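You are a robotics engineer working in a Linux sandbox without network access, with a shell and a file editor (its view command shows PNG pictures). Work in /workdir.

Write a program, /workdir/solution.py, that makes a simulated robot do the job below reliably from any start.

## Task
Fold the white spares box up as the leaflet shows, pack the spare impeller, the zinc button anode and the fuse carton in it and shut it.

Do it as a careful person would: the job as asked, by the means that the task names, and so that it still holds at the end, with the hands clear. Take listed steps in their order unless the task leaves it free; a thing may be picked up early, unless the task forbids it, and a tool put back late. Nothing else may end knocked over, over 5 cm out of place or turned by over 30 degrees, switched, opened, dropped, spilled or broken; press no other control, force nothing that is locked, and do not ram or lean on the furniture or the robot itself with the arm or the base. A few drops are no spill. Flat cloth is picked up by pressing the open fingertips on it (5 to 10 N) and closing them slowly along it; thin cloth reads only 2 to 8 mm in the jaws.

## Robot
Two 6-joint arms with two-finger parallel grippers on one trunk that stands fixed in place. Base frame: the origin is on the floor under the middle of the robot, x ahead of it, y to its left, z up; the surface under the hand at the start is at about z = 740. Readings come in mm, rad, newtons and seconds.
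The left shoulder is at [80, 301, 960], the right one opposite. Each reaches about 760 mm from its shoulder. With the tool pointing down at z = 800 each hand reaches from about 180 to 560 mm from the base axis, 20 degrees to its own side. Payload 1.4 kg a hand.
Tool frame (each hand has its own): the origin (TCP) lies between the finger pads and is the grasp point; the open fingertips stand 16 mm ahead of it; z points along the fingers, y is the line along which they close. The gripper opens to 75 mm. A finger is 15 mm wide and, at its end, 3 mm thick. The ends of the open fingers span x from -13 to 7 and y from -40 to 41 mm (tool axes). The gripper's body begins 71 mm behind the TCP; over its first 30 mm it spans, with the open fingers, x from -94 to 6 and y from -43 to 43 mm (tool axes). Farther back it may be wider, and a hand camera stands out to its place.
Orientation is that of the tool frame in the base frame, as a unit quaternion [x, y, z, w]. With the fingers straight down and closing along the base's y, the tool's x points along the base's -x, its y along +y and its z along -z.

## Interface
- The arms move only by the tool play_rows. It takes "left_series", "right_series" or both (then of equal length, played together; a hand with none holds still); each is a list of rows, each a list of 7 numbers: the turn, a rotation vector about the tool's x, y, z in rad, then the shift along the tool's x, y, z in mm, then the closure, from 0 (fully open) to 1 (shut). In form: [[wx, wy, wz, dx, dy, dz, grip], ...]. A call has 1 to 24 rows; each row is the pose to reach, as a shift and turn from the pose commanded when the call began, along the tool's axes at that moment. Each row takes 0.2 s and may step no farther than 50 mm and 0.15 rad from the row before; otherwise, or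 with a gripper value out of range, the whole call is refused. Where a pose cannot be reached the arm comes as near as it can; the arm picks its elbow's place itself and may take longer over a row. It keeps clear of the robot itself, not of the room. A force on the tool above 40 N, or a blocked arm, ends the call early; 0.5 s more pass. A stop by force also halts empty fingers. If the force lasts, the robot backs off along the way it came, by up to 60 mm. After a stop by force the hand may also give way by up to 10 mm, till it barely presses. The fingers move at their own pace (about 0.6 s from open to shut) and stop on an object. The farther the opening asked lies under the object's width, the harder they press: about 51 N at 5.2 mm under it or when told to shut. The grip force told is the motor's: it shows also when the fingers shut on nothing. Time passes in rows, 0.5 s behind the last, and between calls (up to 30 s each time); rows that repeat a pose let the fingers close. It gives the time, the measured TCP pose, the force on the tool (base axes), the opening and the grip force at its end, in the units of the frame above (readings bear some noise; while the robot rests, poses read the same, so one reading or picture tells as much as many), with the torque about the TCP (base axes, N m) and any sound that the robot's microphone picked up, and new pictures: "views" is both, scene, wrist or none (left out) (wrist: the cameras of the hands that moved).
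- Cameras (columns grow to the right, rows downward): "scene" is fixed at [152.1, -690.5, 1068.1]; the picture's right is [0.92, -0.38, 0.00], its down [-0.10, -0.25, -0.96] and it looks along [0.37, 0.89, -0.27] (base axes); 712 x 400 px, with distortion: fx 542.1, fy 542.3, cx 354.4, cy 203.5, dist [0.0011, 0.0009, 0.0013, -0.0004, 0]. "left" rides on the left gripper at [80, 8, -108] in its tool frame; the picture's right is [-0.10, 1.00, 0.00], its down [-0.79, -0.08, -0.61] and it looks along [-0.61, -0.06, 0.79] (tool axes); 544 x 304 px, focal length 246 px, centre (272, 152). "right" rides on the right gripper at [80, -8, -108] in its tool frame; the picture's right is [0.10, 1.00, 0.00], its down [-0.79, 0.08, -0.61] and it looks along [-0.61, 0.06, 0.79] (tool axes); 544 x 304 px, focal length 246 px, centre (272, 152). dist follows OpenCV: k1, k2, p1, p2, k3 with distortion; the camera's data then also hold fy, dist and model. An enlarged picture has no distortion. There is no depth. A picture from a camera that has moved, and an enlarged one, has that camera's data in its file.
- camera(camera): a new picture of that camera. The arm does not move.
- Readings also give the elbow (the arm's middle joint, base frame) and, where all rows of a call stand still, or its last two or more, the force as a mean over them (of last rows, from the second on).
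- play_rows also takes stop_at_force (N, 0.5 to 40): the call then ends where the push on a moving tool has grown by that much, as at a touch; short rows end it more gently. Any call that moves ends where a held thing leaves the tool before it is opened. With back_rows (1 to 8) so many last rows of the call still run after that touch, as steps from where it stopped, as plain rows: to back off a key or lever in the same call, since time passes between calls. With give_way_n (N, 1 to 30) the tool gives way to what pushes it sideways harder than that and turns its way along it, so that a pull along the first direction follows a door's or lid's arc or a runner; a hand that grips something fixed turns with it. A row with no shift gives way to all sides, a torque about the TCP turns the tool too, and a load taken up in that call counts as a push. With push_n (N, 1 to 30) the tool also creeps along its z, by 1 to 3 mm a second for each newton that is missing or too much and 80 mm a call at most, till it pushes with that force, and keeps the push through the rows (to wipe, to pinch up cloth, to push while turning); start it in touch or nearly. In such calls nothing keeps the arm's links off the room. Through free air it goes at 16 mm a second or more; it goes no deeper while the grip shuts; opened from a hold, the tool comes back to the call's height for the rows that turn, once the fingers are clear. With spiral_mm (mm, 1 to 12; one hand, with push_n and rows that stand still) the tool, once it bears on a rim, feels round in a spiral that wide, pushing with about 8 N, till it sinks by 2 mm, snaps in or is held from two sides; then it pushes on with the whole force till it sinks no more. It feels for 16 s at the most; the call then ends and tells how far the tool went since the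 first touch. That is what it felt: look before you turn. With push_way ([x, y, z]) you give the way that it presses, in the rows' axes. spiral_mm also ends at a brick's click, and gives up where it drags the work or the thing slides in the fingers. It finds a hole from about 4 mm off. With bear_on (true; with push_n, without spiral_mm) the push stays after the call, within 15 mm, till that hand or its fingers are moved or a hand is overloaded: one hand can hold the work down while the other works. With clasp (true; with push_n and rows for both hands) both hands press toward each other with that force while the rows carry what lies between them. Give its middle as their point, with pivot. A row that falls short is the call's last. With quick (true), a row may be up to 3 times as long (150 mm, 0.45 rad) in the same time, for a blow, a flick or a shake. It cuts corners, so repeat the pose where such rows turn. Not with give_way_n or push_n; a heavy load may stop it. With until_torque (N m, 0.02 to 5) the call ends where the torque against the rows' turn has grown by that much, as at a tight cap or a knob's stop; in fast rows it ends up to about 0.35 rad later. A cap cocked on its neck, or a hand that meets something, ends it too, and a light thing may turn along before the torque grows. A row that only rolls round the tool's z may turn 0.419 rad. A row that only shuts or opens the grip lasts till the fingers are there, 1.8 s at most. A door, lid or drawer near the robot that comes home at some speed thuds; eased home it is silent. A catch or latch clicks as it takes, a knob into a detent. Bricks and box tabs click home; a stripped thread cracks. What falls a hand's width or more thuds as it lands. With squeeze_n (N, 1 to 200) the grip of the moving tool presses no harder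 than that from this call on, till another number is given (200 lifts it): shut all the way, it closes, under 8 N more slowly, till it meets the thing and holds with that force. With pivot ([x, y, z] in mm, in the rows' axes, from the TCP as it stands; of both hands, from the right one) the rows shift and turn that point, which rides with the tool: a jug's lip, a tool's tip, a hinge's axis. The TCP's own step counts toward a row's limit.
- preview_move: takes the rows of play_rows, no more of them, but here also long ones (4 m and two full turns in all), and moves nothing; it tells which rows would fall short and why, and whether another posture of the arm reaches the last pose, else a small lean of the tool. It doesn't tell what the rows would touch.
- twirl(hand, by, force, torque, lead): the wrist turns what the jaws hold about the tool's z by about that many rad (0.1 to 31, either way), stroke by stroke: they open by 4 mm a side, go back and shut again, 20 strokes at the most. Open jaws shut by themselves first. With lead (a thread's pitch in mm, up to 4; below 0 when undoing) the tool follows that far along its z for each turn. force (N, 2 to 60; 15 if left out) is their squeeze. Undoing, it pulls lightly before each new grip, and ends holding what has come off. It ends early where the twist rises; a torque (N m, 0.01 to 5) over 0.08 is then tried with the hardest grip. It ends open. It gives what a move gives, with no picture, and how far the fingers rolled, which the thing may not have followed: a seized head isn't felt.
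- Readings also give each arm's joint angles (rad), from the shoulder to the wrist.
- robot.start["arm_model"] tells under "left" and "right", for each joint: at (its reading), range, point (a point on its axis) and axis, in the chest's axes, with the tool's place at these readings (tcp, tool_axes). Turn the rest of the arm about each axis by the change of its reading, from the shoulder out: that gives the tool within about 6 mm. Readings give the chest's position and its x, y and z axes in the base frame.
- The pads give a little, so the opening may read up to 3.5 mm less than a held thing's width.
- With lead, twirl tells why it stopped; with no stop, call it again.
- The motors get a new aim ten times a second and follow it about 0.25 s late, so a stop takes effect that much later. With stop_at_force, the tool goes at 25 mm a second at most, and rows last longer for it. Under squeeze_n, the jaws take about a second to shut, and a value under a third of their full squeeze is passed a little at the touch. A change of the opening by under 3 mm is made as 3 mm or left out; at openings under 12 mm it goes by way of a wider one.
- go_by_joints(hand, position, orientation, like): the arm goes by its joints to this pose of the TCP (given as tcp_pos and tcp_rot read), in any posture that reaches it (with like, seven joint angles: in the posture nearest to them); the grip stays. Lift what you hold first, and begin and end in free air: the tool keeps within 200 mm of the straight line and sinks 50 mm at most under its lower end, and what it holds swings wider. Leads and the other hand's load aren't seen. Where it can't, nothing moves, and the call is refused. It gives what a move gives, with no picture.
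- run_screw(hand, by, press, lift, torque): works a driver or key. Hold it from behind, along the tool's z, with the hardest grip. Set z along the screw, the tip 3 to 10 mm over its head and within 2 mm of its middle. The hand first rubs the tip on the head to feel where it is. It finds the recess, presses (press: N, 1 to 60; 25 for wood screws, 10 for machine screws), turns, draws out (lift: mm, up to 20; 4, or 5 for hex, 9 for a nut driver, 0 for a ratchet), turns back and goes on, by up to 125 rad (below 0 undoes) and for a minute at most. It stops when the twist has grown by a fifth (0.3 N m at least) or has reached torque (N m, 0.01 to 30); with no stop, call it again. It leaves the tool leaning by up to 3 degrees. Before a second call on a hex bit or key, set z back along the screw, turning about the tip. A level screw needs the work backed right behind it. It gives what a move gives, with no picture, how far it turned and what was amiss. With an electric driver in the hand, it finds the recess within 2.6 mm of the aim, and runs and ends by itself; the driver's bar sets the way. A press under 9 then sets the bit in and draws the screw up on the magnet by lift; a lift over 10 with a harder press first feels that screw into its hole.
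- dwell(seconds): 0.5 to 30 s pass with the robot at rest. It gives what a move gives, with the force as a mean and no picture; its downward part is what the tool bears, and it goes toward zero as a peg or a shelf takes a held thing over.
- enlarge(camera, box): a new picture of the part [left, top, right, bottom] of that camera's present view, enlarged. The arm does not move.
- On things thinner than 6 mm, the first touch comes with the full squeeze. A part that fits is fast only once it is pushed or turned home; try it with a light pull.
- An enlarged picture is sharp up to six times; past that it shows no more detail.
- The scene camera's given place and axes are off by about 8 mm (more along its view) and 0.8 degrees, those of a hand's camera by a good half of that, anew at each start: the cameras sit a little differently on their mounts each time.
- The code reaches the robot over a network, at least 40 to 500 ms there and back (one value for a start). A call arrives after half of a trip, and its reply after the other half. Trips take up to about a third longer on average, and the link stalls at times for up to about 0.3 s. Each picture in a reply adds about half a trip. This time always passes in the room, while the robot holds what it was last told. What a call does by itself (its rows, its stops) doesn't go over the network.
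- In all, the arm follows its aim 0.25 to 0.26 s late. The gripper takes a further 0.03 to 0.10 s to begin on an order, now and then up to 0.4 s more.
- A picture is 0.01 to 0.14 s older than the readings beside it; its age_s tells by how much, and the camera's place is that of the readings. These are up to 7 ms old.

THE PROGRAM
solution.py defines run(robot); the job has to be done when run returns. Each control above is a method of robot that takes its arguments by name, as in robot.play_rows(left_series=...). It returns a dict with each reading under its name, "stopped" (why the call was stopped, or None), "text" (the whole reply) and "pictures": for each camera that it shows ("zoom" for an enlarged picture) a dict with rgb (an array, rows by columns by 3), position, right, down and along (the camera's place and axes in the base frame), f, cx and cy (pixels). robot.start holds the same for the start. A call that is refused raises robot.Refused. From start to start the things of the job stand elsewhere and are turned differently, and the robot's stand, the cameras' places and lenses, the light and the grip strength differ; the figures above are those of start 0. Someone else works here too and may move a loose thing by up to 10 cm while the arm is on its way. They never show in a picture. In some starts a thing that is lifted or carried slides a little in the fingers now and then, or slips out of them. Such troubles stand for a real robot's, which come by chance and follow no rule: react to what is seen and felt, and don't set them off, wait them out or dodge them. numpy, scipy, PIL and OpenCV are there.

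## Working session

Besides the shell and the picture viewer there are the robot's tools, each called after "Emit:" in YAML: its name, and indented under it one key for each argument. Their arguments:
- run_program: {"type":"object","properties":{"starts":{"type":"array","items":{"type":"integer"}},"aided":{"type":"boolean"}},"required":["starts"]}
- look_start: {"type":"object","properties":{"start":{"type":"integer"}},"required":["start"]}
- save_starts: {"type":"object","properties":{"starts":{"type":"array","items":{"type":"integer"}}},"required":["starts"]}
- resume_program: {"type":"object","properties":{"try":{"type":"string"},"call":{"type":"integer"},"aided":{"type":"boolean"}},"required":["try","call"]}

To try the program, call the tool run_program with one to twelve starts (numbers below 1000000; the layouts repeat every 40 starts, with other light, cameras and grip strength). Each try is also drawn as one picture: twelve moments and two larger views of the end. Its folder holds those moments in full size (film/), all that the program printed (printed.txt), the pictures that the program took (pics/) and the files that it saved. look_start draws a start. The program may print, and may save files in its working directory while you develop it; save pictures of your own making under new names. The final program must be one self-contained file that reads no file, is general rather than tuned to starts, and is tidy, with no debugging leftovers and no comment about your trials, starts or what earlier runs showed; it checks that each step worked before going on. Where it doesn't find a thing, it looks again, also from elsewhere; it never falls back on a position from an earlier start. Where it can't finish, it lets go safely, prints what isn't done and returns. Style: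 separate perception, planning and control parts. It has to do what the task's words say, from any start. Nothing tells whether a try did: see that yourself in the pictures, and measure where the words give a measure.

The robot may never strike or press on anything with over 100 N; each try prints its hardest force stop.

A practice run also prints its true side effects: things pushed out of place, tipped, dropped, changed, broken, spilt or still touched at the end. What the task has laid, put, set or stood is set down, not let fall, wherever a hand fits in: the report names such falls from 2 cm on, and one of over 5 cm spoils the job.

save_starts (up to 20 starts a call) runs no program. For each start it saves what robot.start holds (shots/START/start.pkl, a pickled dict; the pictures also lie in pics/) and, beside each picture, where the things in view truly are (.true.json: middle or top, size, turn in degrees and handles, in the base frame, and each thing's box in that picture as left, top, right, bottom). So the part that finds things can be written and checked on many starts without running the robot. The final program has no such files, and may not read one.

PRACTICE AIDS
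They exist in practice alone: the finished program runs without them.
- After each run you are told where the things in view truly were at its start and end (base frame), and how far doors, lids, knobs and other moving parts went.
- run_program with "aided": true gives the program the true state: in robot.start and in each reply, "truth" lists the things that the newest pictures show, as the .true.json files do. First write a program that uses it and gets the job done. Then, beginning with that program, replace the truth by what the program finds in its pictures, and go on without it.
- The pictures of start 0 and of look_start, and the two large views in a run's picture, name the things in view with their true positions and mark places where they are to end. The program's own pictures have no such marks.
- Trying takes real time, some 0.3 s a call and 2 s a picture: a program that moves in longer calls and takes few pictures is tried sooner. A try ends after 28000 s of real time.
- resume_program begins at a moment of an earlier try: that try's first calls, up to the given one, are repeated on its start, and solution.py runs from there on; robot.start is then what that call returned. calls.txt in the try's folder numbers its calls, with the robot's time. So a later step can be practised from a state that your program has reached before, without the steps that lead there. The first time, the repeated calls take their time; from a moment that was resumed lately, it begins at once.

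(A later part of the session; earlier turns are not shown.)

Emit:
run_program:
  starts: [120,122,124,125,126,130,131,132,133,138,139,140]
  aided: true

```text
start 120: the program ran to its end; ended at 1517 s after 491 calls; force stops 0; side effects: none; picture: runs/077_start120/film.png
truly, at the start (base frame, mm): white spares box middle [339.0, 159.0, 741.0], turned -164.0 degrees; spare impeller middle [280.0, 553.0, 751.0], turned 15.0 degrees; white spares box inside top [339.0, 157.0, 743.0], turned -164.0 degrees; zinc button anode middle [557.0, 515.0, 750.0], turned -74.0 degrees; fuse carton middle [620.0, -159.0, 750.0], turned 25.0 degrees; white spares box right back ear middle [249.0, 26.0, 741.0], turned to 0.0 degrees (shut 90.0, open 0.0); white spares box inner wall middle [294.0, 315.0, 741.0], turned to -0.0 degrees (shut 90.0, open 0.0); white spares box wall top middle [302.0, 287.0, 741.0], turned to -0.0 degrees (shut 90.0, open 0.0); white spares box right lid wing middle [287.0, -69.0, 741.0], turned to 0.0 degrees (shut 90.0, open 0.0); white spares box back wall middle [367.0, 60.0, 741.0], turned to -0.0 degrees (shut 90.0, open 0.0); white spares box front wall middle [310.0, 258.0, 741.0], turned to -0.0 degrees (shut 90.0, open 0.0); white spares box right side middle [220.0, 125.0, 741.0], turned to 0.0 degrees (shut 90.0, open 0.0); white spares box left front ear middle [429.0, 291.0, 741.0], turned to -0.0 degrees (shut 90.0, open 0.0); white spares box lid middle [394.0, -35.0, 741.0], turned to 0.0 degrees (shut 90.0, open 0.0); white spares box right front ear middle [192.0, 223.0, 741.0], turned to -0.0 degrees (shut 90.0, open 0.0); white spares box left side middle [457.0, 193.0, 741.0], turned to 0.0 degrees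 (shut 90.0, open 0.0)
truly, at the end (base frame, mm): white spares box wall top middle [351.0, 214.0, 795.0], turned to 87.8 degrees (shut 90.0, open 0.0); white spares box front wall middle [350.0, 217.0, 768.0], turned to 89.5 degrees (shut 90.0, open 0.0); white spares box lid flap middle [352.0, 206.0, 774.0], turned to 88.0 degrees (shut 90.0, open 0.0); white spares box inner wall middle [351.0, 210.0, 769.0], turned to 91.5 degrees (shut 90.0, open 0.0)
truly, parts that move: white spares box right back ear turns from 90 (shut) to 0 (open) degrees: 0 at the start, -27.9 to 145 on the way, 89.4 at the end; white spares box inner wall turns from 90 (shut) to 0 (open) degrees: -0 at the start, -0 to 109.1 on the way, 91.5 at the end; white spares box wall top turns from 90 (shut) to 0 (open) degrees: -0 at the start, -0 to 98.2 on the way, 87.8 at the end; white spares box right lid wing turns from 90 (shut) to 0 (open) degrees: 0 at the start, 0 to 149 on the way, 88.8 at the end; white spares box back wall turns from 90 (shut) to 0 (open) degrees: -0 at the start, -0.8 to 90.5 on the way, 87.5 at the end; white spares box front wall turns from 90 (shut) to 0 (open) degrees: -0 at the start, -0.1 to 90.5 on the way, 89.5 at the end; white spares box right side turns from 90 (shut) to 0 (open) degrees: 0 at the start, 0 to 146.5 on the way, 89.4 at the end; white spares box left front ear turns from 90 (shut) to 0 (open) degrees: -0 at the start, -22.4 to 145.5 on the way, 89.6 at the end
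ALL DONE 489

start 122: the program ran to its end; ended at 1495 s after 505 calls; force stops 0; side effects: none; picture: runs/077_start122/film.png
truly, at the start (base frame, mm): white spares box middle [411.0, 135.0, 741.0], turned -180.0 degrees; spare impeller middle [514.0, 459.0, 751.0], turned -167.0 degrees; white spares box inside top [411.0, 133.0, 743.0], turned -180.0 degrees; zinc button anode middle [379.0, 529.0, 750.0], turned 3.0 degrees; fuse carton middle [383.0, -322.0, 750.0], turned 122.0 degrees; white spares box right back ear middle [289.0, 32.0, 741.0], turned to 0.0 degrees (shut 90.0, open 0.0); white spares box right lid wing middle [300.0, -70.0, 741.0], turned to 0.0 degrees (shut 90.0, open 0.0); white spares box inner wall middle [410.0, 297.0, 741.0], turned to -0.0 degrees (shut 90.0, open 0.0); white spares box wall top middle [411.0, 268.0, 741.0], turned to -0.0 degrees (shut 90.0, open 0.0); white spares box right front ear middle [288.0, 237.0, 741.0], turned to -0.0 degrees (shut 90.0, open 0.0); white spares box front wall middle [411.0, 238.0, 741.0], turned to -0.0 degrees (shut 90.0, open 0.0); white spares box right side middle [288.0, 134.0, 741.0], turned to 0.0 degrees (shut 90.0, open 0.0); white spares box back wall middle [412.0, 32.0, 741.0], turned to -0.0 degrees (shut 90.0, open 0.0); white spares box lid middle [413.0, -66.0, 741.0], turned to 0.0 degrees (shut 90.0, open 0.0); white spares box lid flap middle [413.0, -160.0, 741.0], turned to 0.0 degrees (shut 90.0, open 0.0); white spares box left front ear middle [534.0, 238.0, 741.0], turned to -0.0 degrees (shut 90.0, open 0.0)
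truly, at the end (base frame, mm): white spares box wall top middle [396.0, 179.0, 795.0], turned to 87.4 degrees (shut 90.0, open 0.0); white spares box front wall middle [396.0, 182.0, 768.0], turned to 89.5 degrees (shut 90.0, open 0.0); white spares box inner wall middle [396.0, 175.0, 769.0], turned to 91.8 degrees (shut 90.0, open 0.0); white spares box lid flap middle [397.0, 171.0, 775.0], turned to 88.0 degrees (shut 90.0, open 0.0)
truly, parts that move: white spares box right back ear turns from 90 (shut) to 0 (open) degrees: 0 at the start, -35.2 to 146.2 on the way, 89.4 at the end; white spares box right lid wing turns from 90 (shut) to 0 (open) degrees: 0 at the start, 0 to 151.7 on the way, 90.5 at the end; white spares box inner wall turns from 90 (shut) to 0 (open) degrees: -0 at the start, -0 to 111.5 on the way, 91.8 at the end; white spares box wall top turns from 90 (shut) to 0 (open) degrees: -0 at the start, -0 to 98.1 on the way, 87.4 at the end; white spares box right front ear turns from 90 (shut) to 0 (open) degrees: -0 at the start, -36.1 to 145.8 on the way, 89.6 at the end; white spares box front wall turns from 90 (shut) to 0 (open) degrees: -0 at the start, -0.1 to 90.5 on the way, 89.5 at the end; white spares box right side turns from 90 (shut) to 0 (open) degrees: 0 at the start, 0 to 148.5 on the way, 89.4 at the end; white spares box back wall turns from 90 (shut) to 0 (open) degrees: -0 at the start, -0.6 to 90.5 on the way, 87.5 at the end
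ALL DONE 504

start 124: the program ran to its end; ended at 1450 s after 531 calls; force stops 0; side effects: none; picture: runs/077_start124/film.png
truly, at the start (base frame, mm): white spares box middle [430.0, 92.0, 741.0], turned 176.0 degrees; spare impeller middle [457.0, 414.0, 751.0], turned -48.0 degrees; white spares box inside top [430.0, 90.0, 743.0], turned 176.0 degrees; zinc button anode middle [607.0, 432.0, 750.0], turned -51.0 degrees; fuse carton middle [347.0, -310.0, 750.0], turned 28.0 degrees; white spares box right back ear middle [300.0, -2.0, 741.0], turned to 0.0 degrees (shut 90.0, open 0.0); white spares box right lid wing middle [304.0, -105.0, 741.0], turned to 0.0 degrees (shut 90.0, open 0.0); white spares box right side middle [307.0, 100.0, 741.0], turned to 0.0 degrees (shut 90.0, open 0.0); white spares box back wall middle [423.0, -11.0, 741.0], turned to -0.0 degrees (shut 90.0, open 0.0); white spares box lid middle [416.0, -109.0, 741.0], turned to 0.0 degrees (shut 90.0, open 0.0); white spares box lid flap middle [410.0, -202.0, 741.0], turned to 0.0 degrees (shut 90.0, open 0.0); white spares box right front ear middle [314.0, 202.0, 741.0], turned to -0.0 degrees (shut 90.0, open 0.0); white spares box left back ear middle [546.0, -19.0, 741.0], turned to 0.0 degrees (shut 90.0, open 0.0); white spares box left lid wing middle [528.0, -120.0, 741.0], turned to 0.0 degrees (shut 90.0, open 0.0); white spares box front wall middle [437.0, 195.0, 741.0], turned to -0.0 degrees (shut 90.0, open 0.0); white spares box wall top middle [439.0, 225.0, 741.0], turned to -0.0 degrees (shut 90.0, open 0.0)
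truly, at the end (base frame, mm): 
truly, parts that move: white spares box right back ear turns from 90 (shut) to 0 (open) degrees: 0 at the start, -28.8 to 145.9 on the way, 89.5 at the end; white spares box right lid wing turns from 90 (shut) to 0 (open) degrees: 0 at the start, 0 to 150.1 on the way, 89.2 at the end; white spares box right side turns from 90 (shut) to 0 (open) degrees: 0 at the start, 0 to 147.1 on the way, 89.6 at the end; white spares box back wall turns from 90 (shut) to 0 (open) degrees: -0 at the start, -0.8 to 90.5 on the way, 88.7 at the end; white spares box lid turns from 90 (shut) to 0 (open) degrees: 0 at the start, -2.5 to 93.4 on the way, 93.4 at the end; white spares box lid flap turns from 90 (shut) to 0 (open) degrees: 0 at the start, -12.6 to 123.3 on the way, 86.6 at the end; white spares box right front ear turns from 90 (shut) to 0 (open) degrees: -0 at the start, -30.1 to 146.4 on the way, 89.6 at the end; white spares box left back ear turns from 90 (shut) to 0 (open) degrees: 0 at the start, -26.5 to 146.3 on the way, 89.5 at the end
ALL DONE 530

start 125: the program ran to its end; ended at 1463 s after 489 calls; force stops 0; side effects: none; picture: runs/077_start125/film.png
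truly, at the start (base frame, mm): white spares box middle [418.0, 140.0, 741.0], turned 166.0 degrees; spare impeller middle [384.0, 403.0, 751.0], turned -117.0 degrees; white spares box inside top [417.0, 139.0, 743.0], turned 166.0 degrees; zinc button anode middle [517.0, 379.0, 750.0], turned 95.0 degrees; fuse carton middle [569.0, -293.0, 750.0], turned 22.0 degrees; white spares box right lid wing middle [260.0, -32.0, 741.0], turned to 0.0 degrees (shut 90.0, open 0.0); white spares box right front ear middle [323.0, 269.0, 741.0], turned to -0.0 degrees (shut 90.0, open 0.0); white spares box lid middle [370.0, -55.0, 741.0], turned to 0.0 degrees (shut 90.0, open 0.0); white spares box inner wall middle [457.0, 298.0, 741.0], turned to -0.0 degrees (shut 90.0, open 0.0); white spares box wall top middle [450.0, 270.0, 741.0], turned to -0.0 degrees (shut 90.0, open 0.0); white spares box lid flap middle [347.0, -146.0, 741.0], turned to 0.0 degrees (shut 90.0, open 0.0); white spares box front wall middle [442.0, 241.0, 741.0], turned to -0.0 degrees (shut 90.0, open 0.0); white spares box right back ear middle [274.0, 70.0, 741.0], turned to 0.0 degrees (shut 90.0, open 0.0); white spares box back wall middle [393.0, 40.0, 741.0], turned to -0.0 degrees (shut 90.0, open 0.0); white spares box right side middle [298.0, 170.0, 741.0], turned to 0.0 degrees (shut 90.0, open 0.0); white spares box left lid wing middle [478.0, -85.0, 741.0], turned to 0.0 degrees (shut 90.0, open 0.0)
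truly, at the end (base frame, mm): white spares box middle [429.0, 105.0, 741.0], turned -174.0 degrees; white spares box wall top middle [421.0, 178.0, 795.0], turned to 87.9 degrees (shut 90.0, open 0.0)
truly, parts that move: white spares box right lid wing turns from 90 (shut) to 0 (open) degrees: 0 at the start, 0 to 149.3 on the way, 89 at the end; white spares box right front ear turns from 90 (shut) to 0 (open) degrees: -0 at the start, -27.9 to 145.8 on the way, 89.6 at the end; white spares box lid turns from 90 (shut) to 0 (open) degrees: 0 at the start, -0.3 to 91.1 on the way, 91.1 at the end; white spares box inner wall turns from 90 (shut) to 0 (open) degrees: -0 at the start, -0.1 to 109.9 on the way, 91.3 at the end; white spares box wall top turns from 90 (shut) to 0 (open) degrees: -0 at the start, -0 to 98.1 on the way, 87.9 at the end; white spares box lid flap turns from 90 (shut) to 0 (open) degrees: 0 at the start, -18.8 to 123.8 on the way, 88.4 at the end; white spares box front wall turns from 90 (shut) to 0 (open) degrees: -0 at the start, -0.1 to 90.5 on the way, 89.5 at the end; white spares box right back ear turns from 90 (shut) to 0 (open) degrees: 0 at the start, -27.9 to 146 on the way, 89.4 at the end
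ALL DONE 488

start 126: the program ran to its end; ended at 1718 s after 579 calls; force stops 1, the hardest at 40 N; side effects: none; picture: runs/077_start126/film.png
truly, at the start (base frame, mm): white spares box middle [348.0, 54.0, 741.0], turned 141.0 degrees; spare impeller middle [265.0, 420.0, 751.0], turned 99.0 degrees; white spares box inside top [347.0, 53.0, 743.0], turned 141.0 degrees; zinc button anode middle [521.0, 269.0, 750.0], turned 124.0 degrees; fuse carton middle [259.0, -348.0, 750.0], turned 143.0 degrees; white spares box back wall middle [283.0, -26.0, 741.0], turned to -0.0 degrees (shut 90.0, open 0.0); white spares box right front ear middle [317.0, 211.0, 741.0], turned to -0.0 degrees (shut 90.0, open 0.0); white spares box lid middle [221.0, -102.0, 741.0], turned to 0.0 degrees (shut 90.0, open 0.0); white spares box right back ear middle [188.0, 52.0, 741.0], turned to 0.0 degrees (shut 90.0, open 0.0); white spares box right side middle [252.0, 132.0, 741.0], turned to 0.0 degrees (shut 90.0, open 0.0); white spares box left back ear middle [379.0, -103.0, 741.0], turned to 0.0 degrees (shut 90.0, open 0.0); white spares box right lid wing middle [132.0, -34.0, 741.0], turned to 0.0 degrees (shut 90.0, open 0.0); white spares box wall top middle [431.0, 158.0, 741.0], turned to -0.0 degrees (shut 90.0, open 0.0); white spares box front wall middle [413.0, 134.0, 741.0], turned to -0.0 degrees (shut 90.0, open 0.0); white spares box left lid wing middle [306.0, -175.0, 741.0], turned to 0.0 degrees (shut 90.0, open 0.0); white spares box inner wall middle [450.0, 181.0, 741.0], turned to -0.0 degrees (shut 90.0, open 0.0)
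truly, at the end (base frame, mm): white spares box wall top middle [394.0, 174.0, 795.0], turned to 88.2 degrees (shut 90.0, open 0.0)
truly, parts that move: white spares box back wall turns from 90 (shut) to 0 (open) degrees: -0 at the start, -1.2 to 90.5 on the way, 87.6 at the end; white spares box right front ear turns from 90 (shut) to 0 (open) degrees: -0 at the start, -29.5 to 144.8 on the way, 89.6 at the end; white spares box lid turns from 90 (shut) to 0 (open) degrees: 0 at the start, -3.5 to 92 on the way, 92 at the end; white spares box right back ear turns from 90 (shut) to 0 (open) degrees: 0 at the start, -28.1 to 144.3 on the way, 89.5 at the end; white spares box right side turns from 90 (shut) to 0 (open) degrees: 0 at the start, 0 to 146.9 on the way, 89.4 at the end; white spares box left back ear turns from 90 (shut) to 0 (open) degrees: 0 at the start, -21.2 to 146.6 on the way, 89.5 at the end; white spares box right lid wing turns from 90 (shut) to 0 (open) degrees: 0 at the start, 0 to 150.2 on the way, 89.5 at the end; white spares box wall top turns from 90 (shut) to 0 (open) degrees: -0 at the start, -0 to 98.1 on the way, 88.2 at the end
ALL DONE 577

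start 130: the program ran to its end; ended at 1530 s after 545 calls; force stops 0; side effects: none; picture: runs/077_start130/film.png
truly, at the start (base frame, mm): white spares box middle [376.0, -18.0, 741.0], turned 158.0 degrees; spare impeller middle [306.0, 328.0, 751.0], turned -43.0 degrees; white spares box inside top [375.0, -20.0, 743.0], turned 158.0 degrees; zinc button anode middle [419.0, 272.0, 750.0], turned 75.0 degrees; fuse carton middle [377.0, -424.0, 750.0], turned 145.0 degrees; white spares box right front ear middle [300.0, 123.0, 741.0], turned to -0.0 degrees (shut 90.0, open 0.0); white spares box inner wall middle [436.0, 133.0, 741.0], turned to -0.0 degrees (shut 90.0, open 0.0); white spares box wall top middle [425.0, 105.0, 741.0], turned to -0.0 degrees (shut 90.0, open 0.0); white spares box front wall middle [414.0, 78.0, 741.0], turned to -0.0 degrees (shut 90.0, open 0.0); white spares box right side middle [261.0, 28.0, 741.0], turned to 0.0 degrees (shut 90.0, open 0.0); white spares box back wall middle [337.0, -114.0, 741.0], turned to -0.0 degrees (shut 90.0, open 0.0); white spares box lid middle [300.0, -205.0, 741.0], turned to -0.0 degrees (shut 90.0, open 0.0); white spares box right lid wing middle [195.0, -166.0, 741.0], turned to 0.0 degrees (shut 90.0, open 0.0); white spares box right back ear middle [223.0, -67.0, 741.0], turned to 0.0 degrees (shut 90.0, open 0.0); white spares box left front ear middle [528.0, 31.0, 741.0], turned to -0.0 degrees (shut 90.0, open 0.0); white spares box left lid wing middle [403.0, -250.0, 741.0], turned to 0.0 degrees (shut 90.0, open 0.0)
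truly, at the end (base frame, mm): white spares box wall top middle [406.0, 191.0, 795.0], turned to 86.9 degrees (shut 90.0, open 0.0); white spares box front wall middle [406.0, 194.0, 768.0], turned to 89.5 degrees (shut 90.0, open 0.0); white spares box lid flap middle [407.0, 183.0, 776.0], turned to 88.4 degrees (shut 90.0, open 0.0); white spares box inner wall middle [407.0, 187.0, 769.0], turned to 92.3 degrees (shut 90.0, open 0.0)
truly, parts that move: white spares box right front ear turns from 90 (shut) to 0 (open) degrees: -0 at the start, -28.5 to 145.3 on the way, 89.6 at the end; white spares box inner wall turns from 90 (shut) to 0 (open) degrees: -0 at the start, -0 to 110 on the way, 92.3 at the end; white spares box wall top turns from 90 (shut) to 0 (open) degrees: -0 at the start, -0 to 98.1 on the way, 86.9 at the end; white spares box front wall turns from 90 (shut) to 0 (open) degrees: -0 at the start, -0.1 to 90.5 on the way, 89.5 at the end; white spares box right side turns from 90 (shut) to 0 (open) degrees: 0 at the start, 0 to 146.7 on the way, 89.3 at the end; white spares box back wall turns from 90 (shut) to 0 (open) degrees: -0 at the start, -0.5 to 90.5 on the way, 87.5 at the end; white spares box lid turns from 90 (shut) to 0 (open) degrees: -0 at the start, -0.3 to 91.2 on the way, 91.2 at the end; white spares box right lid wing turns from 90 (shut) to 0 (open) degrees: 0 at the start, 0 to 149.4 on the way, 89.1 at the end
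A try failed, as the right jaws read 0.0 mm where they should hold card
ALL DONE 544

start 131: the program ran to its end; ended at 1568 s after 508 calls; force stops 0; side effects: none; picture: runs/077_start131/film.png
truly, at the start (base frame, mm): white spares box middle [363.0, 138.0, 741.0], turned 170.0 degrees; spare impeller middle [519.0, 429.0, 751.0], turned -82.0 degrees; white spares box inside top [363.0, 137.0, 743.0], turned 170.0 degrees; zinc button anode middle [410.0, 358.0, 750.0], turned -162.0 degrees; fuse carton middle [384.0, -401.0, 750.0], turned -66.0 degrees; white spares box right lid wing middle [217.0, -44.0, 741.0], turned to 0.0 degrees (shut 90.0, open 0.0); white spares box lid middle [328.0, -60.0, 741.0], turned to 0.0 degrees (shut 90.0, open 0.0); white spares box right back ear middle [224.0, 59.0, 741.0], turned to 0.0 degrees (shut 90.0, open 0.0); white spares box back wall middle [345.0, 36.0, 741.0], turned to -0.0 degrees (shut 90.0, open 0.0); white spares box wall top middle [386.0, 269.0, 741.0], turned to -0.0 degrees (shut 90.0, open 0.0); white spares box inner wall middle [391.0, 298.0, 741.0], turned to -0.0 degrees (shut 90.0, open 0.0); white spares box front wall middle [381.0, 240.0, 741.0], turned to -0.0 degrees (shut 90.0, open 0.0); white spares box lid flap middle [312.0, -152.0, 741.0], turned to 0.0 degrees (shut 90.0, open 0.0); white spares box right front ear middle [260.0, 261.0, 741.0], turned to -0.0 degrees (shut 90.0, open 0.0); white spares box right side middle [242.0, 160.0, 741.0], turned to 0.0 degrees (shut 90.0, open 0.0); white spares box left lid wing middle [438.0, -83.0, 741.0], turned to 0.0 degrees (shut 90.0, open 0.0)
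truly, at the end (base frame, mm): white spares box wall top middle [400.0, 176.0, 795.0], turned to 87.6 degrees (shut 90.0, open 0.0); white spares box front wall middle [400.0, 179.0, 768.0], turned to 89.5 degrees (shut 90.0, open 0.0); white spares box lid flap middle [401.0, 167.0, 779.0], turned to 89.4 degrees (shut 90.0, open 0.0)
truly, parts that move: white spares box right lid wing turns from 90 (shut) to 0 (open) degrees: 0 at the start, 0 to 149.8 on the way, 89.3 at the end; white spares box lid turns from 90 (shut) to 0 (open) degrees: 0 at the start, -0.3 to 89.9 on the way, 89.8 at the end; white spares box right back ear turns from 90 (shut) to 0 (open) degrees: 0 at the start, -27.9 to 144.7 on the way, 89.4 at the end; white spares box back wall turns from 90 (shut) to 0 (open) degrees: -0 at the start, -0.5 to 90.5 on the way, 87.4 at the end; white spares box wall top turns from 90 (shut) to 0 (open) degrees: -0 at the start, -0 to 98.1 on the way, 87.6 at the end; white spares box inner wall turns from 90 (shut) to 0 (open) degrees: -0 at the start, -0 to 110.3 on the way, 91.7 at the end; white spares box front wall turns from 90 (shut) to 0 (open) degrees: -0 at the start, -0.1 to 90.5 on the way, 89.5 at the end; white spares box lid flap turns from 90 (shut) to 0 (open) degrees: 0 at the start, -15.1 to 120.2 on the way, 89.4 at the end
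ALL DONE 506

start 132: the program ran to its end; ended at 1502 s after 543 calls; force stops 0; side effects: none; picture: runs/077_start132/film.png
truly, at the start (base frame, mm): white spares box middle [394.0, 52.0, 741.0], turned 178.0 degrees; spare impeller middle [368.0, 318.0, 751.0], turned 151.0 degrees; white spares box inside top [394.0, 50.0, 743.0], turned 178.0 degrees; zinc button anode middle [454.0, 359.0, 750.0], turned 8.0 degrees; fuse carton middle [525.0, -412.0, 750.0], turned 80.0 degrees; white spares box right back ear middle [267.0, -46.0, 741.0], turned to 0.0 degrees (shut 90.0, open 0.0); white spares box wall top middle [400.0, 185.0, 741.0], turned to -0.0 degrees (shut 90.0, open 0.0); white spares box front wall middle [398.0, 155.0, 741.0], turned to -0.0 degrees (shut 90.0, open 0.0); white spares box inner wall middle [401.0, 214.0, 741.0], turned to -0.0 degrees (shut 90.0, open 0.0); white spares box right front ear middle [276.0, 159.0, 741.0], turned to -0.0 degrees (shut 90.0, open 0.0); white spares box right lid wing middle [274.0, -148.0, 741.0], turned to 0.0 degrees (shut 90.0, open 0.0); white spares box back wall middle [390.0, -51.0, 741.0], turned to -0.0 degrees (shut 90.0, open 0.0); white spares box right side middle [271.0, 57.0, 741.0], turned to 0.0 degrees (shut 90.0, open 0.0); white spares box lid middle [386.0, -149.0, 741.0], turned to 0.0 degrees (shut 90.0, open 0.0); white spares box left front ear middle [521.0, 149.0, 741.0], turned to -0.0 degrees (shut 90.0, open 0.0); white spares box lid flap middle [382.0, -243.0, 741.0], turned to 0.0 degrees (shut 90.0, open 0.0)
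truly, at the end (base frame, mm): white spares box middle [430.0, 120.0, 741.0], turned -180.0 degrees; spare impeller middle [385.0, 153.0, 754.0], turned 59.0 degrees; white spares box inside top [430.0, 118.0, 743.0], turned -180.0 degrees; zinc button anode middle [464.0, 145.0, 753.0], turned -90.0 degrees; fuse carton middle [525.0, -412.0, 750.0], turned 80.0 degrees; white spares box lid flap middle [432.0, -119.0, 865.0], turned to 72.9 degrees (shut 90.0, open 0.0); white spares box lid middle [432.0, -64.0, 806.0], turned to 1.8 degrees (shut 90.0, open 0.0); white spares box left lid wing middle [524.0, -55.0, 825.0], turned to 89.8 degrees (shut 90.0, open 0.0); white spares box right lid wing middle [340.0, -57.0, 825.0], turned to 89.4 degrees (shut 90.0, open 0.0); white spares box back wall middle [431.0, 20.0, 755.0], turned to 30.0 degrees (shut 90.0, open 0.0)
truly, parts that move: white spares box right back ear turns from 90 (shut) to 0 (open) degrees: 0 at the start, -29.1 to 146.3 on the way, 87.1 at the end; white spares box wall top turns from 90 (shut) to 0 (open) degrees: -0 at the start, -0 to 98.3 on the way, 87.7 at the end; white spares box front wall turns from 90 (shut) to 0 (open) degrees: -0 at the start, -0.1 to 90.5 on the way, 89.5 at the end; white spares box inner wall turns from 90 (shut) to 0 (open) degrees: -0 at the start, -0 to 109.5 on the way, 91.5 at the end; white spares box right front ear turns from 90 (shut) to 0 (open) degrees: -0 at the start, -30.3 to 145.7 on the way, 89.6 at the end; white spares box right lid wing turns from 90 (shut) to 0 (open) degrees: 0 at the start, 0 to 149.8 on the way, 89.4 at the end; white spares box back wall turns from 90 (shut) to 0 (open) degrees: -0 at the start, -0.7 to 85.8 on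 the way, 30 at the end; white spares box right side turns from 90 (shut) to 0 (open) degrees: 0 at the start, 0 to 147.1 on the way, 89.2 at the end
  return _methods._mean(a, axis=axis, dtype=dtype,
  ret = um.true_divide(
A try failed, as the carton does not show clearly
A try failed, as the carton does not show clearly
A try failed, as the carton does not show clearly
A try failed, as the carton does not show clearly
FAILED pack the carton 543 Trouble('all tries have failed')

start 133: the program ran to its end; ended at 1577 s after 514 calls; force stops 0; side effects: none; picture: runs/077_start133/film.png
truly, at the start (base frame, mm): white spares box middle [478.0, 161.0, 741.0], turned -152.0 degrees; spare impeller middle [532.0, 413.0, 751.0], turned 109.0 degrees; white spares box inside top [479.0, 160.0, 743.0], turned -152.0 degrees; zinc button anode middle [629.0, 386.0, 750.0], turned 0.0 degrees; fuse carton middle [466.0, -264.0, 750.0], turned 130.0 degrees; white spares box right back ear middle [417.0, 13.0, 741.0], turned to 0.0 degrees (shut 90.0, open 0.0); white spares box right side middle [369.0, 104.0, 741.0], turned to 0.0 degrees (shut 90.0, open 0.0); white spares box right front ear middle [321.0, 195.0, 741.0], turned to -0.0 degrees (shut 90.0, open 0.0); white spares box inner wall middle [402.0, 305.0, 741.0], turned to -0.0 degrees (shut 90.0, open 0.0); white spares box wall top middle [416.0, 279.0, 741.0], turned to -0.0 degrees (shut 90.0, open 0.0); white spares box front wall middle [430.0, 253.0, 741.0], turned to -0.0 degrees (shut 90.0, open 0.0); white spares box right lid wing middle [474.0, -72.0, 741.0], turned to 0.0 degrees (shut 90.0, open 0.0); white spares box back wall middle [526.0, 70.0, 741.0],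 turned to -0.0 degrees (shut 90.0, open 0.0); white spares box left front ear middle [539.0, 309.0, 741.0], turned to -0.0 degrees (shut 90.0, open 0.0); white spares box lid middle [571.0, -17.0, 741.0], turned to 0.0 degrees (shut 90.0, open 0.0); white spares box left side middle [587.0, 218.0, 741.0], turned to 0.0 degrees (shut 90.0, open 0.0)
truly, at the end (base frame, mm): 
truly, parts that move: white spares box right back ear turns from 90 (shut) to 0 (open) degrees: 0 at the start, -27.9 to 145 on the way, 89.5 at the end; white spares box right side turns from 90 (shut) to 0 (open) degrees: 0 at the start, -3.1 to 146.4 on the way, 89.5 at the end; white spares box right front ear turns from 90 (shut) to 0 (open) degrees: -0 at the start, -27.9 to 145.2 on the way, 89.6 at the end; white spares box inner wall turns from 90 (shut) to 0 (open) degrees: -0 at the start, -0.1 to 110 on the way, 91 at the end; white spares box wall top turns from 90 (shut) to 0 (open) degrees: -0 at the start, -0 to 97.7 on the way, 88.3 at the end; white spares box front wall turns from 90 (shut) to 0 (open) degrees: -0 at the start, -0.1 to 90.5 on the way, 89.5 at the end; white spares box right lid wing turns from 90 (shut) to 0 (open) degrees: 0 at the start, 0 to 149.6 on the way, 89.2 at the end; white spares box back wall turns from 90 (shut) to 0 (open) degrees: -0 at the start, -0.4 to 90.5 on the way, 88 at the end
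ALL DONE 512

start 138: the program ran to its end; ended at 1040 s after 351 calls; force stops 0; side effects: spares box is still touched; picture: runs/077_start138/film.png
truly, at the start (base frame, mm): white spares box middle [362.0, 74.0, 741.0], turned -154.0 degrees; spare impeller middle [548.0, 431.0, 751.0], turned 5.0 degrees; white spares box inside top [363.0, 72.0, 743.0], turned -154.0 degrees; zinc button anode middle [349.0, 401.0, 750.0], turned -58.0 degrees; fuse carton middle [312.0, -291.0, 750.0], turned 34.0 degrees; white spares box right back ear middle [296.0, -72.0, 741.0], turned to 0.0 degrees (shut 90.0, open 0.0); white spares box right side middle [251.0, 21.0, 741.0], turned to 0.0 degrees (shut 90.0, open 0.0); white spares box right lid wing middle [349.0, -159.0, 741.0], turned to 0.0 degrees (shut 90.0, open 0.0); white spares box back wall middle [407.0, -19.0, 741.0], turned to -0.0 degrees (shut 90.0, open 0.0); white spares box inner wall middle [292.0, 220.0, 741.0], turned to -0.0 degrees (shut 90.0, open 0.0); white spares box wall top middle [305.0, 194.0, 741.0], turned to -0.0 degrees (shut 90.0, open 0.0); white spares box lid middle [449.0, -108.0, 741.0], turned to 0.0 degrees (shut 90.0, open 0.0); white spares box front wall middle [318.0, 167.0, 741.0], turned to -0.0 degrees (shut 90.0, open 0.0); white spares box right front ear middle [207.0, 113.0, 741.0], turned to -0.0 degrees (shut 90.0, open 0.0); white spares box left front ear middle [429.0, 219.0, 741.0], turned to -0.0 degrees (shut 90.0, open 0.0); white spares box lid flap middle [490.0, -192.0, 741.0], turned to 0.0 degrees (shut 90.0, open 0.0)
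truly, at the end (base frame, mm): white spares box middle [411.0, 33.0, 741.0], turned -180.0 degrees; spare impeller middle [548.0, 431.0, 751.0], turned 5.0 degrees; white spares box inside top [411.0, 31.0, 743.0], turned -180.0 degrees; zinc button anode middle [349.0, 401.0, 750.0], turned -58.0 degrees; fuse carton middle [320.0, -474.0, 750.0], turned -37.0 degrees; white spares box back wall middle [412.0, -70.0, 742.0], turned to 0.2 degrees (shut 90.0, open 0.0); white spares box right back ear middle [343.0, -42.0, 769.0], turned to 87.4 degrees (shut 90.0, open 0.0); white spares box left back ear middle [480.0, -41.0, 769.0], turned to 86.6 degrees (shut 90.0, open 0.0); white spares box right front ear middle [341.0, 108.0, 769.0], turned to 86.3 degrees (shut 90.0, open 0.0); white spares box right side middle [313.0, 32.0, 768.0], turned to 87.1 degrees (shut 90.0, open 0.0); white spares box left side middle [508.0, 34.0, 768.0], turned to 87.7 degrees (shut 90.0, open 0.0); white spares box lid middle [412.0, -168.0, 742.0], turned to -0.2 degrees (shut 90.0, open 0.0); white spares box front wall middle [410.0, 136.0, 742.0], turned to 0.3 degrees (shut 90.0, open 0.0); white spares box wall top middle [409.0, 166.0, 742.0], turned to -0.1 degrees (shut 90.0, open 0.0); white spares box left front ear middle [478.0, 109.0, 769.0], turned to 86.5 degrees (shut 90.0, open 0.0); white spares box inner wall middle [409.0, 196.0, 742.0], turned to 0.0 degrees (shut 90.0, open 0.0)
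truly, parts that move: white spares box right back ear turns from 90 (shut) to 0 (open) degrees: 0 at the start, -25.5 to 146.6 on the way, 87.4 at the end; white spares box right side turns from 90 (shut) to 0 (open) degrees: 0 at the start, 0 to 145.4 on the way, 87.1 at the end; white spares box right lid wing turns from 90 (shut) to 0 (open) degrees: 0 at the start, 0 to 0.5 on the way, 0.3 at the end; white spares box back wall turns from 90 (shut) to 0 (open) degrees: -0 at the start, -0.9 to 2.1 on the way, 0.2 at the end; white spares box inner wall turns from 90 (shut) to 0 (open) degrees: -0 at the start, -0.4 to 10.2 on the way, 0 at the end; white spares box wall top turns from 90 (shut) to 0 (open) degrees: -0 at the start, -0.5 to 11.2 on the way, -0.1 at the end; white spares box lid turns from 90 (shut) to 0 (open) degrees: 0 at the start, -0.2 to 0.1 on the way, -0.2 at the end; white spares box front wall turns from 90 (shut) to 0 (open) degrees: -0 at the start, -0.1 to 12.5 on the way, 0.3 at the end
A try failed, as the card does not stay folded
A try failed, as the card does not stay folded
A try failed, as the card does not stay folded
A try failed, as the card does not stay folded
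FAILED raise the front wall 351 Trouble('all tries have failed')

start 139: the program ran to its end; ended at 1635 s after 514 calls; force stops 0; side effects: none; picture: runs/077_start139/film.png
truly, at the start (base frame, mm): white spares box middle [328.0, 103.0, 741.0], turned 168.0 degrees; spare impeller middle [658.0, 338.0, 751.0], turned 78.0 degrees; white spares box inside top [328.0, 102.0, 743.0], turned 168.0 degrees; zinc button anode middle [344.0, 357.0, 750.0], turned -93.0 degrees; fuse carton middle [332.0, -306.0, 750.0], turned 179.0 degrees; white spares box lid middle [285.0, -93.0, 741.0], turned to -0.0 degrees (shut 90.0, open 0.0); white spares box inner wall middle [362.0, 262.0, 741.0], turned to -0.0 degrees (shut 90.0, open 0.0); white spares box wall top middle [356.0, 233.0, 741.0], turned to -0.0 degrees (shut 90.0, open 0.0); white spares box back wall middle [306.0, 2.0, 741.0], turned to -0.0 degrees (shut 90.0, open 0.0); white spares box front wall middle [350.0, 204.0, 741.0], turned to -0.0 degrees (shut 90.0, open 0.0); white spares box right lid wing middle [175.0, -73.0, 741.0], turned to 0.0 degrees (shut 90.0, open 0.0); white spares box right back ear middle [186.0, 29.0, 741.0], turned to 0.0 degrees (shut 90.0, open 0.0); white spares box lid flap middle [265.0, -185.0, 741.0], turned to 0.0 degrees (shut 90.0, open 0.0); white spares box left front ear middle [470.0, 177.0, 741.0], turned to -0.0 degrees (shut 90.0, open 0.0); white spares box left lid wing middle [394.0, -120.0, 741.0], turned to 0.0 degrees (shut 90.0, open 0.0); white spares box right front ear middle [230.0, 230.0, 741.0], turned to -0.0 degrees (shut 90.0, open 0.0)
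truly, at the end (base frame, mm): white spares box wall top middle [433.0, 192.0, 795.0], turned to 88.0 degrees (shut 90.0, open 0.0)
truly, parts that move: white spares box lid turns from 90 (shut) to 0 (open) degrees: -0 at the start, -0.3 to 91.4 on the way, 91.4 at the end; white spares box inner wall turns from 90 (shut) to 0 (open) degrees: -0 at the start, -0 to 110.2 on the way, 91.2 at the end; white spares box wall top turns from 90 (shut) to 0 (open) degrees: -0 at the start, -0 to 98.2 on the way, 88 at the end; white spares box back wall turns from 90 (shut) to 0 (open) degrees: -0 at the start, -0.4 to 90.5 on the way, 90 at the end; white spares box front wall turns from 90 (shut) to 0 (open) degrees: -0 at the start, -0.1 to 90.5 on the way, 89.5 at the end; white spares box right lid wing turns from 90 (shut) to 0 (open) degrees: 0 at the start, 0 to 150 on the way, 89.3 at the end; white spares box right back ear turns from 90 (shut) to 0 (open) degrees: 0 at the start, -29.6 to 145.4 on the way, 89.6 at the end; white spares box lid flap turns from 90 (shut) to 0 (open) degrees: 0 at the start, -15.6 to 123 on the way, 88.8 at the end
ALL DONE 513

start 140: the program ran to its end; ended at 1168 s after 428 calls; force stops 0; side effects: none; picture: runs/077_start140/film.png
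truly, at the start (base frame, mm): white spares box middle [339.0, 166.0, 741.0], turned 178.0 degrees; spare impeller middle [489.0, 546.0, 751.0], turned -40.0 degrees; white spares box inside top [339.0, 164.0, 743.0], turned 178.0 degrees; zinc button anode middle [224.0, 421.0, 750.0], turned 175.0 degrees; fuse carton middle [431.0, -268.0, 750.0], turned -171.0 degrees; white spares box right back ear middle [213.0, 67.0, 741.0], turned to 0.0 degrees (shut 90.0, open 0.0); white spares box back wall middle [336.0, 62.0, 741.0], turned to -0.0 degrees (shut 90.0, open 0.0); white spares box right lid wing middle [221.0, -35.0, 741.0], turned to 0.0 degrees (shut 90.0, open 0.0); white spares box lid middle [333.0, -36.0, 741.0], turned to 0.0 degrees (shut 90.0, open 0.0); white spares box inner wall middle [344.0, 328.0, 741.0], turned to -0.0 degrees (shut 90.0, open 0.0); white spares box wall top middle [343.0, 299.0, 741.0], turned to -0.0 degrees (shut 90.0, open 0.0); white spares box right side middle [216.0, 169.0, 741.0], turned to 0.0 degrees (shut 90.0, open 0.0); white spares box front wall middle [342.0, 269.0, 741.0], turned to -0.0 degrees (shut 90.0, open 0.0); white spares box lid flap middle [330.0, -129.0, 741.0], turned to 0.0 degrees (shut 90.0, open 0.0); white spares box right front ear middle [219.0, 272.0, 741.0], turned to -0.0 degrees (shut 90.0, open 0.0); white spares box left lid wing middle [445.0, -42.0, 741.0], turned to 0.0 degrees (shut 90.0, open 0.0)
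truly, at the end (base frame, mm): white spares box middle [413.0, 118.0, 741.0], turned -173.0 degrees; spare impeller middle [367.0, 139.0, 754.0], turned -170.0 degrees; white spares box inside top [413.0, 116.0, 743.0], turned -173.0 degrees; zinc button anode middle [224.0, 421.0, 750.0], turned 175.0 degrees; fuse carton middle [501.0, -399.0, 750.0], turned 167.0 degrees; white spares box wall top middle [404.0, 191.0, 795.0], turned to 87.5 degrees (shut 90.0, open 0.0); white spares box front wall middle [403.0, 194.0, 768.0], turned to 89.5 degrees (shut 90.0, open 0.0); white spares box right side middle [316.0, 106.0, 768.0], turned to 89.2 degrees (shut 90.0, open 0.0); white spares box left side middle [509.0, 130.0, 768.0], turned to 89.2 degrees (shut 90.0, open 0.0); white spares box right back ear middle [355.0, 36.0, 768.0], turned to 87.4 degrees (shut 90.0, open 0.0)
truly, parts that move: white spares box right back ear turns from 90 (shut) to 0 (open) degrees: 0 at the start, -26.3 to 146.7 on the way, 87.4 at the end; white spares box back wall turns from 90 (shut) to 0 (open) degrees: -0 at the start, -1 to 40.8 on the way, 31.3 at the end; white spares box right lid wing turns from 90 (shut) to 0 (open) degrees: 0 at the start, 0 to 149.4 on the way, 89.1 at the end; white spares box lid turns from 90 (shut) to 0 (open) degrees: 0 at the start, -2.5 to 13.7 on the way, 0.5 at the end; white spares box inner wall turns from 90 (shut) to 0 (open) degrees: -0 at the start, -0 to 108.6 on the way, 91.7 at the end; white spares box wall top turns from 90 (shut) to 0 (open) degrees: -0 at the start, -0 to 97.7 on the way, 87.5 at the end; white spares box right side turns from 90 (shut) to 0 (open) degrees: 0 at the start, 0 to 145.7 on the way, 89.2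 at the end; white spares box front wall turns from 90 (shut) to 0 (open) degrees: -0 at the start, -0.1 to 90.4 on the way, 89.5 at the end
FAILED pack the anode 428 Trouble('the anode is out of reach')
```

```bash
cd /workdir; awk '/^STAGE 18/{p=1} p' runs/077_start132/log.txt | cut -c1-170 | head -30; echo; awk '/^STAGE 10/{p=1} p' runs/077_start138/log.txt | cut -c1-170 | head -30; echo; grep "leaflet" runs/077_start140/log.txt;  awk '/^STAGE 12/{p=1} p' runs/077_start140/log.txt | cut -c1-170 | head -50
```

```text
STAGE 18 pack the carton call 415 clock 1226 13:33:58
  spares 417 r carton(526,-413,80.2) err[ 1.  -2.3]
  spares 423 r
  spares 425 r carton(526,-414,81.0) err[ 1.  -3.3]
  spares 428 r
  spares 430 r carton(526,-414,80.2) err[ 1.  -3.3]
  spares 433 r
  spares 435 r carton(526,-414,80.2) err[ 1.5 -3.3]
  spares 437 r
  spares 439 r carton(526,-414,81.0) err[ 1.5 -2.8]
  spares 441 r
  spares 443 r carton(526,-414,80.2) err[ 1.5 -3.3]
  PRINT A try failed, as the carton does not show clearly
  look 447 l1 (429,119,-179.1) mis 0.82 d0.8  [2s] err(0.5,1.2,0.3) 
  spares 449 r carton(526,-412,81.0) err[ 1.  -1.8]
  spares 453 r
  spares 455 r carton(526,-414,81.0) err[ 1.5 -2.8]
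  spares 457 r
  spares 459 r carton(526,-414,81.0) err[ 1.5 -3.3]
  spares 463 r
  spares 465 r carton(526,-414,81.0) err[ 1.5 -3.3]
  spares 468 r
  spares 470 r carton(526,-413,81.0) err[ 1.5 -2.3]
  spares 474 r
  spares 476 r carton(526,-414,81.0) err[ 1.5 -3.3]
  PRINT A try failed, as the carton does not show clearly
  look 480 l1 (428,121,-179.7) mis 0.99 d0.9  [2s] err(1.6,-0.7,-0.2) 
  spares 482 r carton(526,-412,81.0) err[ 1.  -1.8]
  spares 486 r
  spares 488 r carton(526,-414,81.0) err[ 1.  -3.3]

STAGE 10 raise the front wall call 260 clock 771 13:27:40
  script hold_floor 261-266 w0.0
   hold reads [ 2.1  1.8 20.1] -> [ 2.1  1.8 20.1] push [  0.   0. -22.]
  look 268 l1 (398,35,-179.5) mis 1.00 d0.9 f=0 [2s] err(-0.1,0.3,0.3) f:0/0
  script raise_front 268-278 w40.0
  look 280 l1 (396,33,-179.8) mis 0.80 d0.8 f=-1 [3s] err(2.1,1.4,-0.1) f:-1/1
  PRINT A try failed, as the card does not stay folded
  look 285 l1 (398,34,180.0) mis 0.81 d0.8 f=0 [2s] err(0.4,0.2,-0.2) f:0/1
  script hold_floor 285-292 w0.0
   hold reads [ 1.7  1.5 18.9] -> [ 1.7  1.5 18.9] push [  0.   0. -22.]
  look 295 l1 (399,33,-179.6) mis 1.00 d0.9 f=0 [2s] err(-0.8,0.9,0.2) f:0/1 bE-:91/87
  script raise_front 295-303 w40.0
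  look 305 l1 (396,33,-179.9) mis 0.79 d0.8 f=-2 [3s] err(1.6,-0.1,-0.0) f:-2/0 bE-:92/87
  PRINT A try failed, as the card does not stay folded
  look 310 l1 (397,32,179.7) mis 0.79 d0.8 f=0 [2s] err(0.1,0.8,-0.4) f:0/0 bE-:92/87
  script hold_floor 310-315 w0.0
   hold reads [ 2.9  1.8 19.7] -> [ 2.9  1.8 19.7] push [  0.   0. -22.]
  look 318 l1 (398,32,-179.8) mis 0.96 d0.9 f=0 [2s] err(-0.7,0.6,0.1) f:0/0 bE-:93/87
  script raise_front 318-325 w40.0
  look 327 l1 (395,30,179.7) mis 0.78 d0.9 f=-2 [3s] err(2.6,1.2,-0.3) f:-2/0 bE-:93/87
  PRINT A try failed, as the card does not stay folded
  look 332 l1 (396,30,179.6) mis 0.76 d0.8 f=0 [2s] err(0.8,1.5,-0.4) f:0/0 bE-:92/87
  script hold_floor 332-337 w0.0
   hold reads [ 2.3  1.6 21.2] -> [ 2.3  1.6 21.2] push [  0.   0. -22.]
  look 339 l1 (396,30,179.8) mis 0.95 d0.9 f=0 [2s] err(1.7,1.3,-0.2) f:0/0 bE-:91/87
  script raise_front 339-349 w40.0
  look 351 l1 (395,29,179.8) mis 0.74 d0.8 f=-2 [3s] err(2.2,0.5,-0.1) f:-2/0 bE-:91/87
  PRINT A try failed, as the card does not stay folded
  PRINT FAILED raise the front wall 351 Trouble('all tries have failed')
FAILED raise the front wall Traceback (most recent call last):

  leaflet (620,165,-18.0) table 0.0 [ 171.2 -503.3] [811.2 796.7] tray (386,20,174.0)=24 | lid (372,-20,174.0)=24 | wing+ (448,188,-176.8)=24 | wing- (428,180,162.0)=24 | flap (428,140,-174.0)=24 | shut (400,120,-174.0)=24
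STAGE 12 raise the back wall and the lid call 306 clock 802 13:28:27
  script hold_front 307-316 w8.9
   hold reads [ 0.8 -0.5  7.2] -> [ 0.8 -0.5  7.2] push [ 0.  0. -8.]
  look 319 r1 (368,-20,173.6) mis 1.00 d0.8  [2s] err(3.5,-1.3,-0.1) 
  script raise_lid 319-331 w30.0
  look 333 r1 (366,-22,173.4) mis 0.95 d0.9 b=39 [5s] err(2.3,-0.3,-0.3) b:39/39
  saved 12 333
STAGE 13 fold the wings call 333 clock 879 13:29:27
  look 339 r1 (448,184,-177.9) mis 0.88 d0.9  [2s] err(1.9,0.4,-0.3) 
  script fold_wing 339-348 w21.8
  look 350 r1 (447,186,-177.9) mis 0.83 d1.0 w+=90 [2s] err(2.2,-0.8,0.3) w+:90/89
  saved 13 350
STAGE 14 fold the wings call 350 clock 944 13:30:13
  look 356 r1 (429,178,162.6) mis 1.00 d0.9  [3s] err(3.0,0.4,-0.4) 
  script fold_wing 356-366 w21.8
  look 370 r2 (428,179,162.0) mis 1.11 d0.6 w-=87 [10s] err(2.4,-1.5,0.2) w-:87/90
  saved 14 370
STAGE 15 fold the flap call 370 clock 1018 13:31:27
  look 374 r1 (426,143,-173.9) mis 1.06 d0.9  [4s] err(1.6,-0.4,-0.1) 
  script fold_flap 374-383 w26.3
  look 385 r1 (427,142,-173.9) mis 1.04 d1.0 flap=72 [3s] err(0.7,-0.3,0.2) lid:7/1 flap:72/73
  saved 15 385
STAGE 16 pack the impeller call 385 clock 1079 13:32:26
  look 390 r1 (403,120,-173.0) mis 1.07 d0.8  [5s] err(1.2,-1.3,-0.1) lid:4/1
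  spares 393 l impeller(481,548,0.0) err[0.4 1.3]
  spares 400 l
  spares 402 l
  spares 404 l
  spares 406 l
  spares 408 l impeller(420,602,0.0) err[0.4 3.3]
  spares 412 l impeller(422,601,0.0) err[2.4 1.8]
  grasp impeller 416 ('left', '(420,599,-140.0)', 0, '->', '(362,145,96.1)', 48.8)
  glance 420 mis 0.89 [2.5 0.1]
  look 424 l1 (404,122,-172.9) mis 0.78 d0.7  [2s] err(0.2,-2.4,0.1) 
  saved 16 424
STAGE 17 pack the anode call 424 clock 1160 13:33:33
  spares 426 l anode(216,423,0.0) err[0.2 1.1]
  grasp anode 426 None
  spares 428 l anode(216,422,0.0) err[0.2 0.6]
  grasp anode 428 None
  PRINT FAILED pack the anode 428 Trouble('the anode is out of reach')
FAILED pack the anode  File "solution.py", line 2836, in run
    log(f"STAGE {k} {what} call {r.calls} clock {job.arms.reply['clock']:.0f} {time.strftime('%H:%M:%S')}"); job.persist(action,TRIES)
                                                                                                             ~~~~~~~~~~~^^^^^^^^^^^^^^
  File "solution.py", line 2450, in persist
    return action(again)
  File "solution.py", line 2664, in <lambda>
    yield f"pack the {name}", lambda again, name=name: name in self.packed or self.pack(name)
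                                                                              ~~~~~~~~~^^^^^^
  File "solution.py", line 2591, in pack
```

```bash
cd /workdir && cat dev/lib.py | head -60; cat dev/vs.py; sed -n '/def spot_spares/,$p' src/d_seeb.py
```

```text
import sys,pickle,json,glob,os,numpy as np,cv2
_G={'__name__':'sol'}; exec(compile(''.join(open(f).read() for f in sorted(glob.glob('/workdir/src/[a-z]_*.py'))),'src','exec'),_G); globals().update({k:v for k,v in _G.items() if not k.startswith('__')})
np.set_printoptions(precision=2,suppress=True,linewidth=200)
def start(s): return pickle.load(open(f'/workdir/shots/{s}/start.pkl','rb'))
def things(s):
    T={}
    for f in glob.glob(f'/workdir/shots/{s}/pics/*.true.json'):
        for t in json.load(open(f))['things']: T[t['name'].replace('white spares box','').strip()]=t
    return T
def loadpic(f):
    c=json.load(open(f.replace('.png','.json'))); c['rgb']=cv2.imread(f)[:,:,::-1]; return Picture(c,os.path.basename(f)[4:-4])
import types as _t,gzip
_m=_t.ModuleType('sol'); _m.__dict__.update(_G); sys.modules['sol']=_m
class Truth: pass
_m.Truth=Truth
for _k,_v in list(_G.items()):
    if isinstance(_v,type) and not _v.__module__.startswith(('scipy','numpy')): _v.__module__='sol'
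def stage(run,k): return pickle.load(gzip.open(f'/workdir/runs/{run}/stage{k:02d}.pkl.gz'))
def rec(f): return pickle.load(gzip.open(f))
import sys; sys.path.insert(0,'/workdir/dev')
from tl import *
ims=[]
for c in sys.argv[2:]:
    R=rec(f'runs/{sys.argv[1]}/spare{int(c):04d}.pkl.gz'); p=R['pic']; p.classes=R['pal'][p.camera].classes(p.rgb)
    masked=p.blind|p.covered(box_hulls(R['place'],R['angles']),3); sp=spot_spares(p,masked)
    print(c,{n:(round(v[0],2),v[1][:2,3].round()) for n,v in sp.items()},{n:v[0][:2].round() for n,v in R['true'].items()})
    for n,v in sp.items():
        f,pl=fit_spare(p,masked,n,v[1]); print('   ',n,round(f,2),pl[:2,3].round(),p.clear(carry(pl,1.15*SPARES[n].hull)).mean())
    ims.append(np.hstack([p.rgb,(np.dstack([p.classes['dark'],p.classes['grey'],masked*0.6])*255).astype(np.uint8)]))
cv2.imwrite('tmp.png',np.vstack(ims)[:,:,::-1])
def spot_spares(picture, masked):
    """Where the spares seem to lie in a picture: {name: (score, place)}; masked pixels tell nothing."""
    cell, low = 4.0, np.array([-160.0, -850.0])
    grid = np.stack(np.meshgrid(np.arange(255), np.arange(425), indexing="ij"), -1) * cell + low
    points = np.concatenate([grid, np.full(grid.shape[:2] + (1,), TABLE + 12)], -1)
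    rays = points - picture.pose[:3, 3]
    pixels = picture.project(points)[0]
    seen = picture.shows(points) & (sample(masked, pixels) == 0) & (-rays[..., 2] > 0.3 * np.linalg.norm(rays, axis=-1))
    radius = np.hypot(*np.meshgrid(*[np.arange(-18, 19) * cell] * 2))

    def mean(image, inner, outer):
        kernel = ((radius >= inner) & (radius <= outer)).astype(np.float32)
        return cv2.filter2D((image * seen).astype(np.float32), -1, kernel / kernel.sum(), borderType=cv2.BORDER_CONSTANT)

    plan = {name: sample(image.astype(np.float32), pixels) for name, image in picture.classes.items()}
    other, found, plan["dark"] = 1 - plan["table"], {}, closed(plan["dark"] * seen, 5)
    far = np.min([np.linalg.norm(grid - arm_base(hand)[:2], axis=-1) for hand in HANDS], 0) > 700
    for name, (_, colour, *_) in SPARES.items():
        if name == "carton":
            score = np.minimum(2.5 * mean(plan[colour], 0, 30), mean(other, 0, 22)) - 2.5 * mean(other, 56, 70)
        else:
            score = mean(plan[colour], 0, 19) - 2.5 * mean(other, 42, 56)
        score -= 1.5 * np.maximum(0, 0.6 - mean(plan["table"], 44, 66)) + far
        i = np.unravel_index(score.argmax(), score.shape)
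        if score[i] > 0.45:
            found[name] = float(score[i]), on_table(*grid[i], 0)
    return found


def fit_spare(picture, masked, name, place):
    """Fit a spare's hull to its blot on the table: (the part of the hull that the blot fills, place)."""
    hull, zoom = SPARES[name].hull, 2
    corners = picture.project(carry(place, drum(52 if name == "carton" else 36, 52 if name == "carton" else 36, 22)))[0]
    low, high = np.clip([corners.min(0), corners.max(0) + 1], 0, picture.size).astype(int)
    window = np.s_[low[1]:high[1], low[0]:high[0]]
    blot = ~picture.classes["table"][window] & (masked[window] == 0) & (picture.covered([carry(place, 1.4 * drum(38, 38, 16))], 0)[window] > 0)
    blot = cv2.resize(blot.astype(np.float32), None, fx=zoom, fy=zoom)
    if name == "impeller":
        blot = closed(blot, 0.5 * (high - low).mean())
    blot = cv2.GaussianBlur(blot, (0, 0), 0.08 * (high - low).mean())

    def filled(x):
        pixels = (picture.project(carry(on_table(*x), hull))[0] - low + 0.5) * zoom - 0.5
        outline = cv2.convexHull(np.round(8 * pixels).astype(np.int32))
        shape = cv2.fillConvexPoly(np.zeros(blot.shape, np.uint8), outline, 255, cv2.LINE_AA, 3) / 255.0
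        return float((blot * shape).sum() / max(shape.sum(), cv2.contourArea(outline) / 64))

    x = max((np.array([*place[:2, 3], yaw]) for yaw in (range(0, 180, 12) if name == "carton" else [0])), key=filled)
    moves = np.vstack([np.zeros(3)] + [s * e for e in np.diag([1, 1, 1.5])[:3 if name == "carton" else 2] for s in (1, -1)])
    for step in (4, 4, 2, 2, 2, 1, 1, 1, 1, 0.5, 0.5, 0.5):
        x = max(x + step * moves, key=filled)
    return filled(x), on_table(*x)
```

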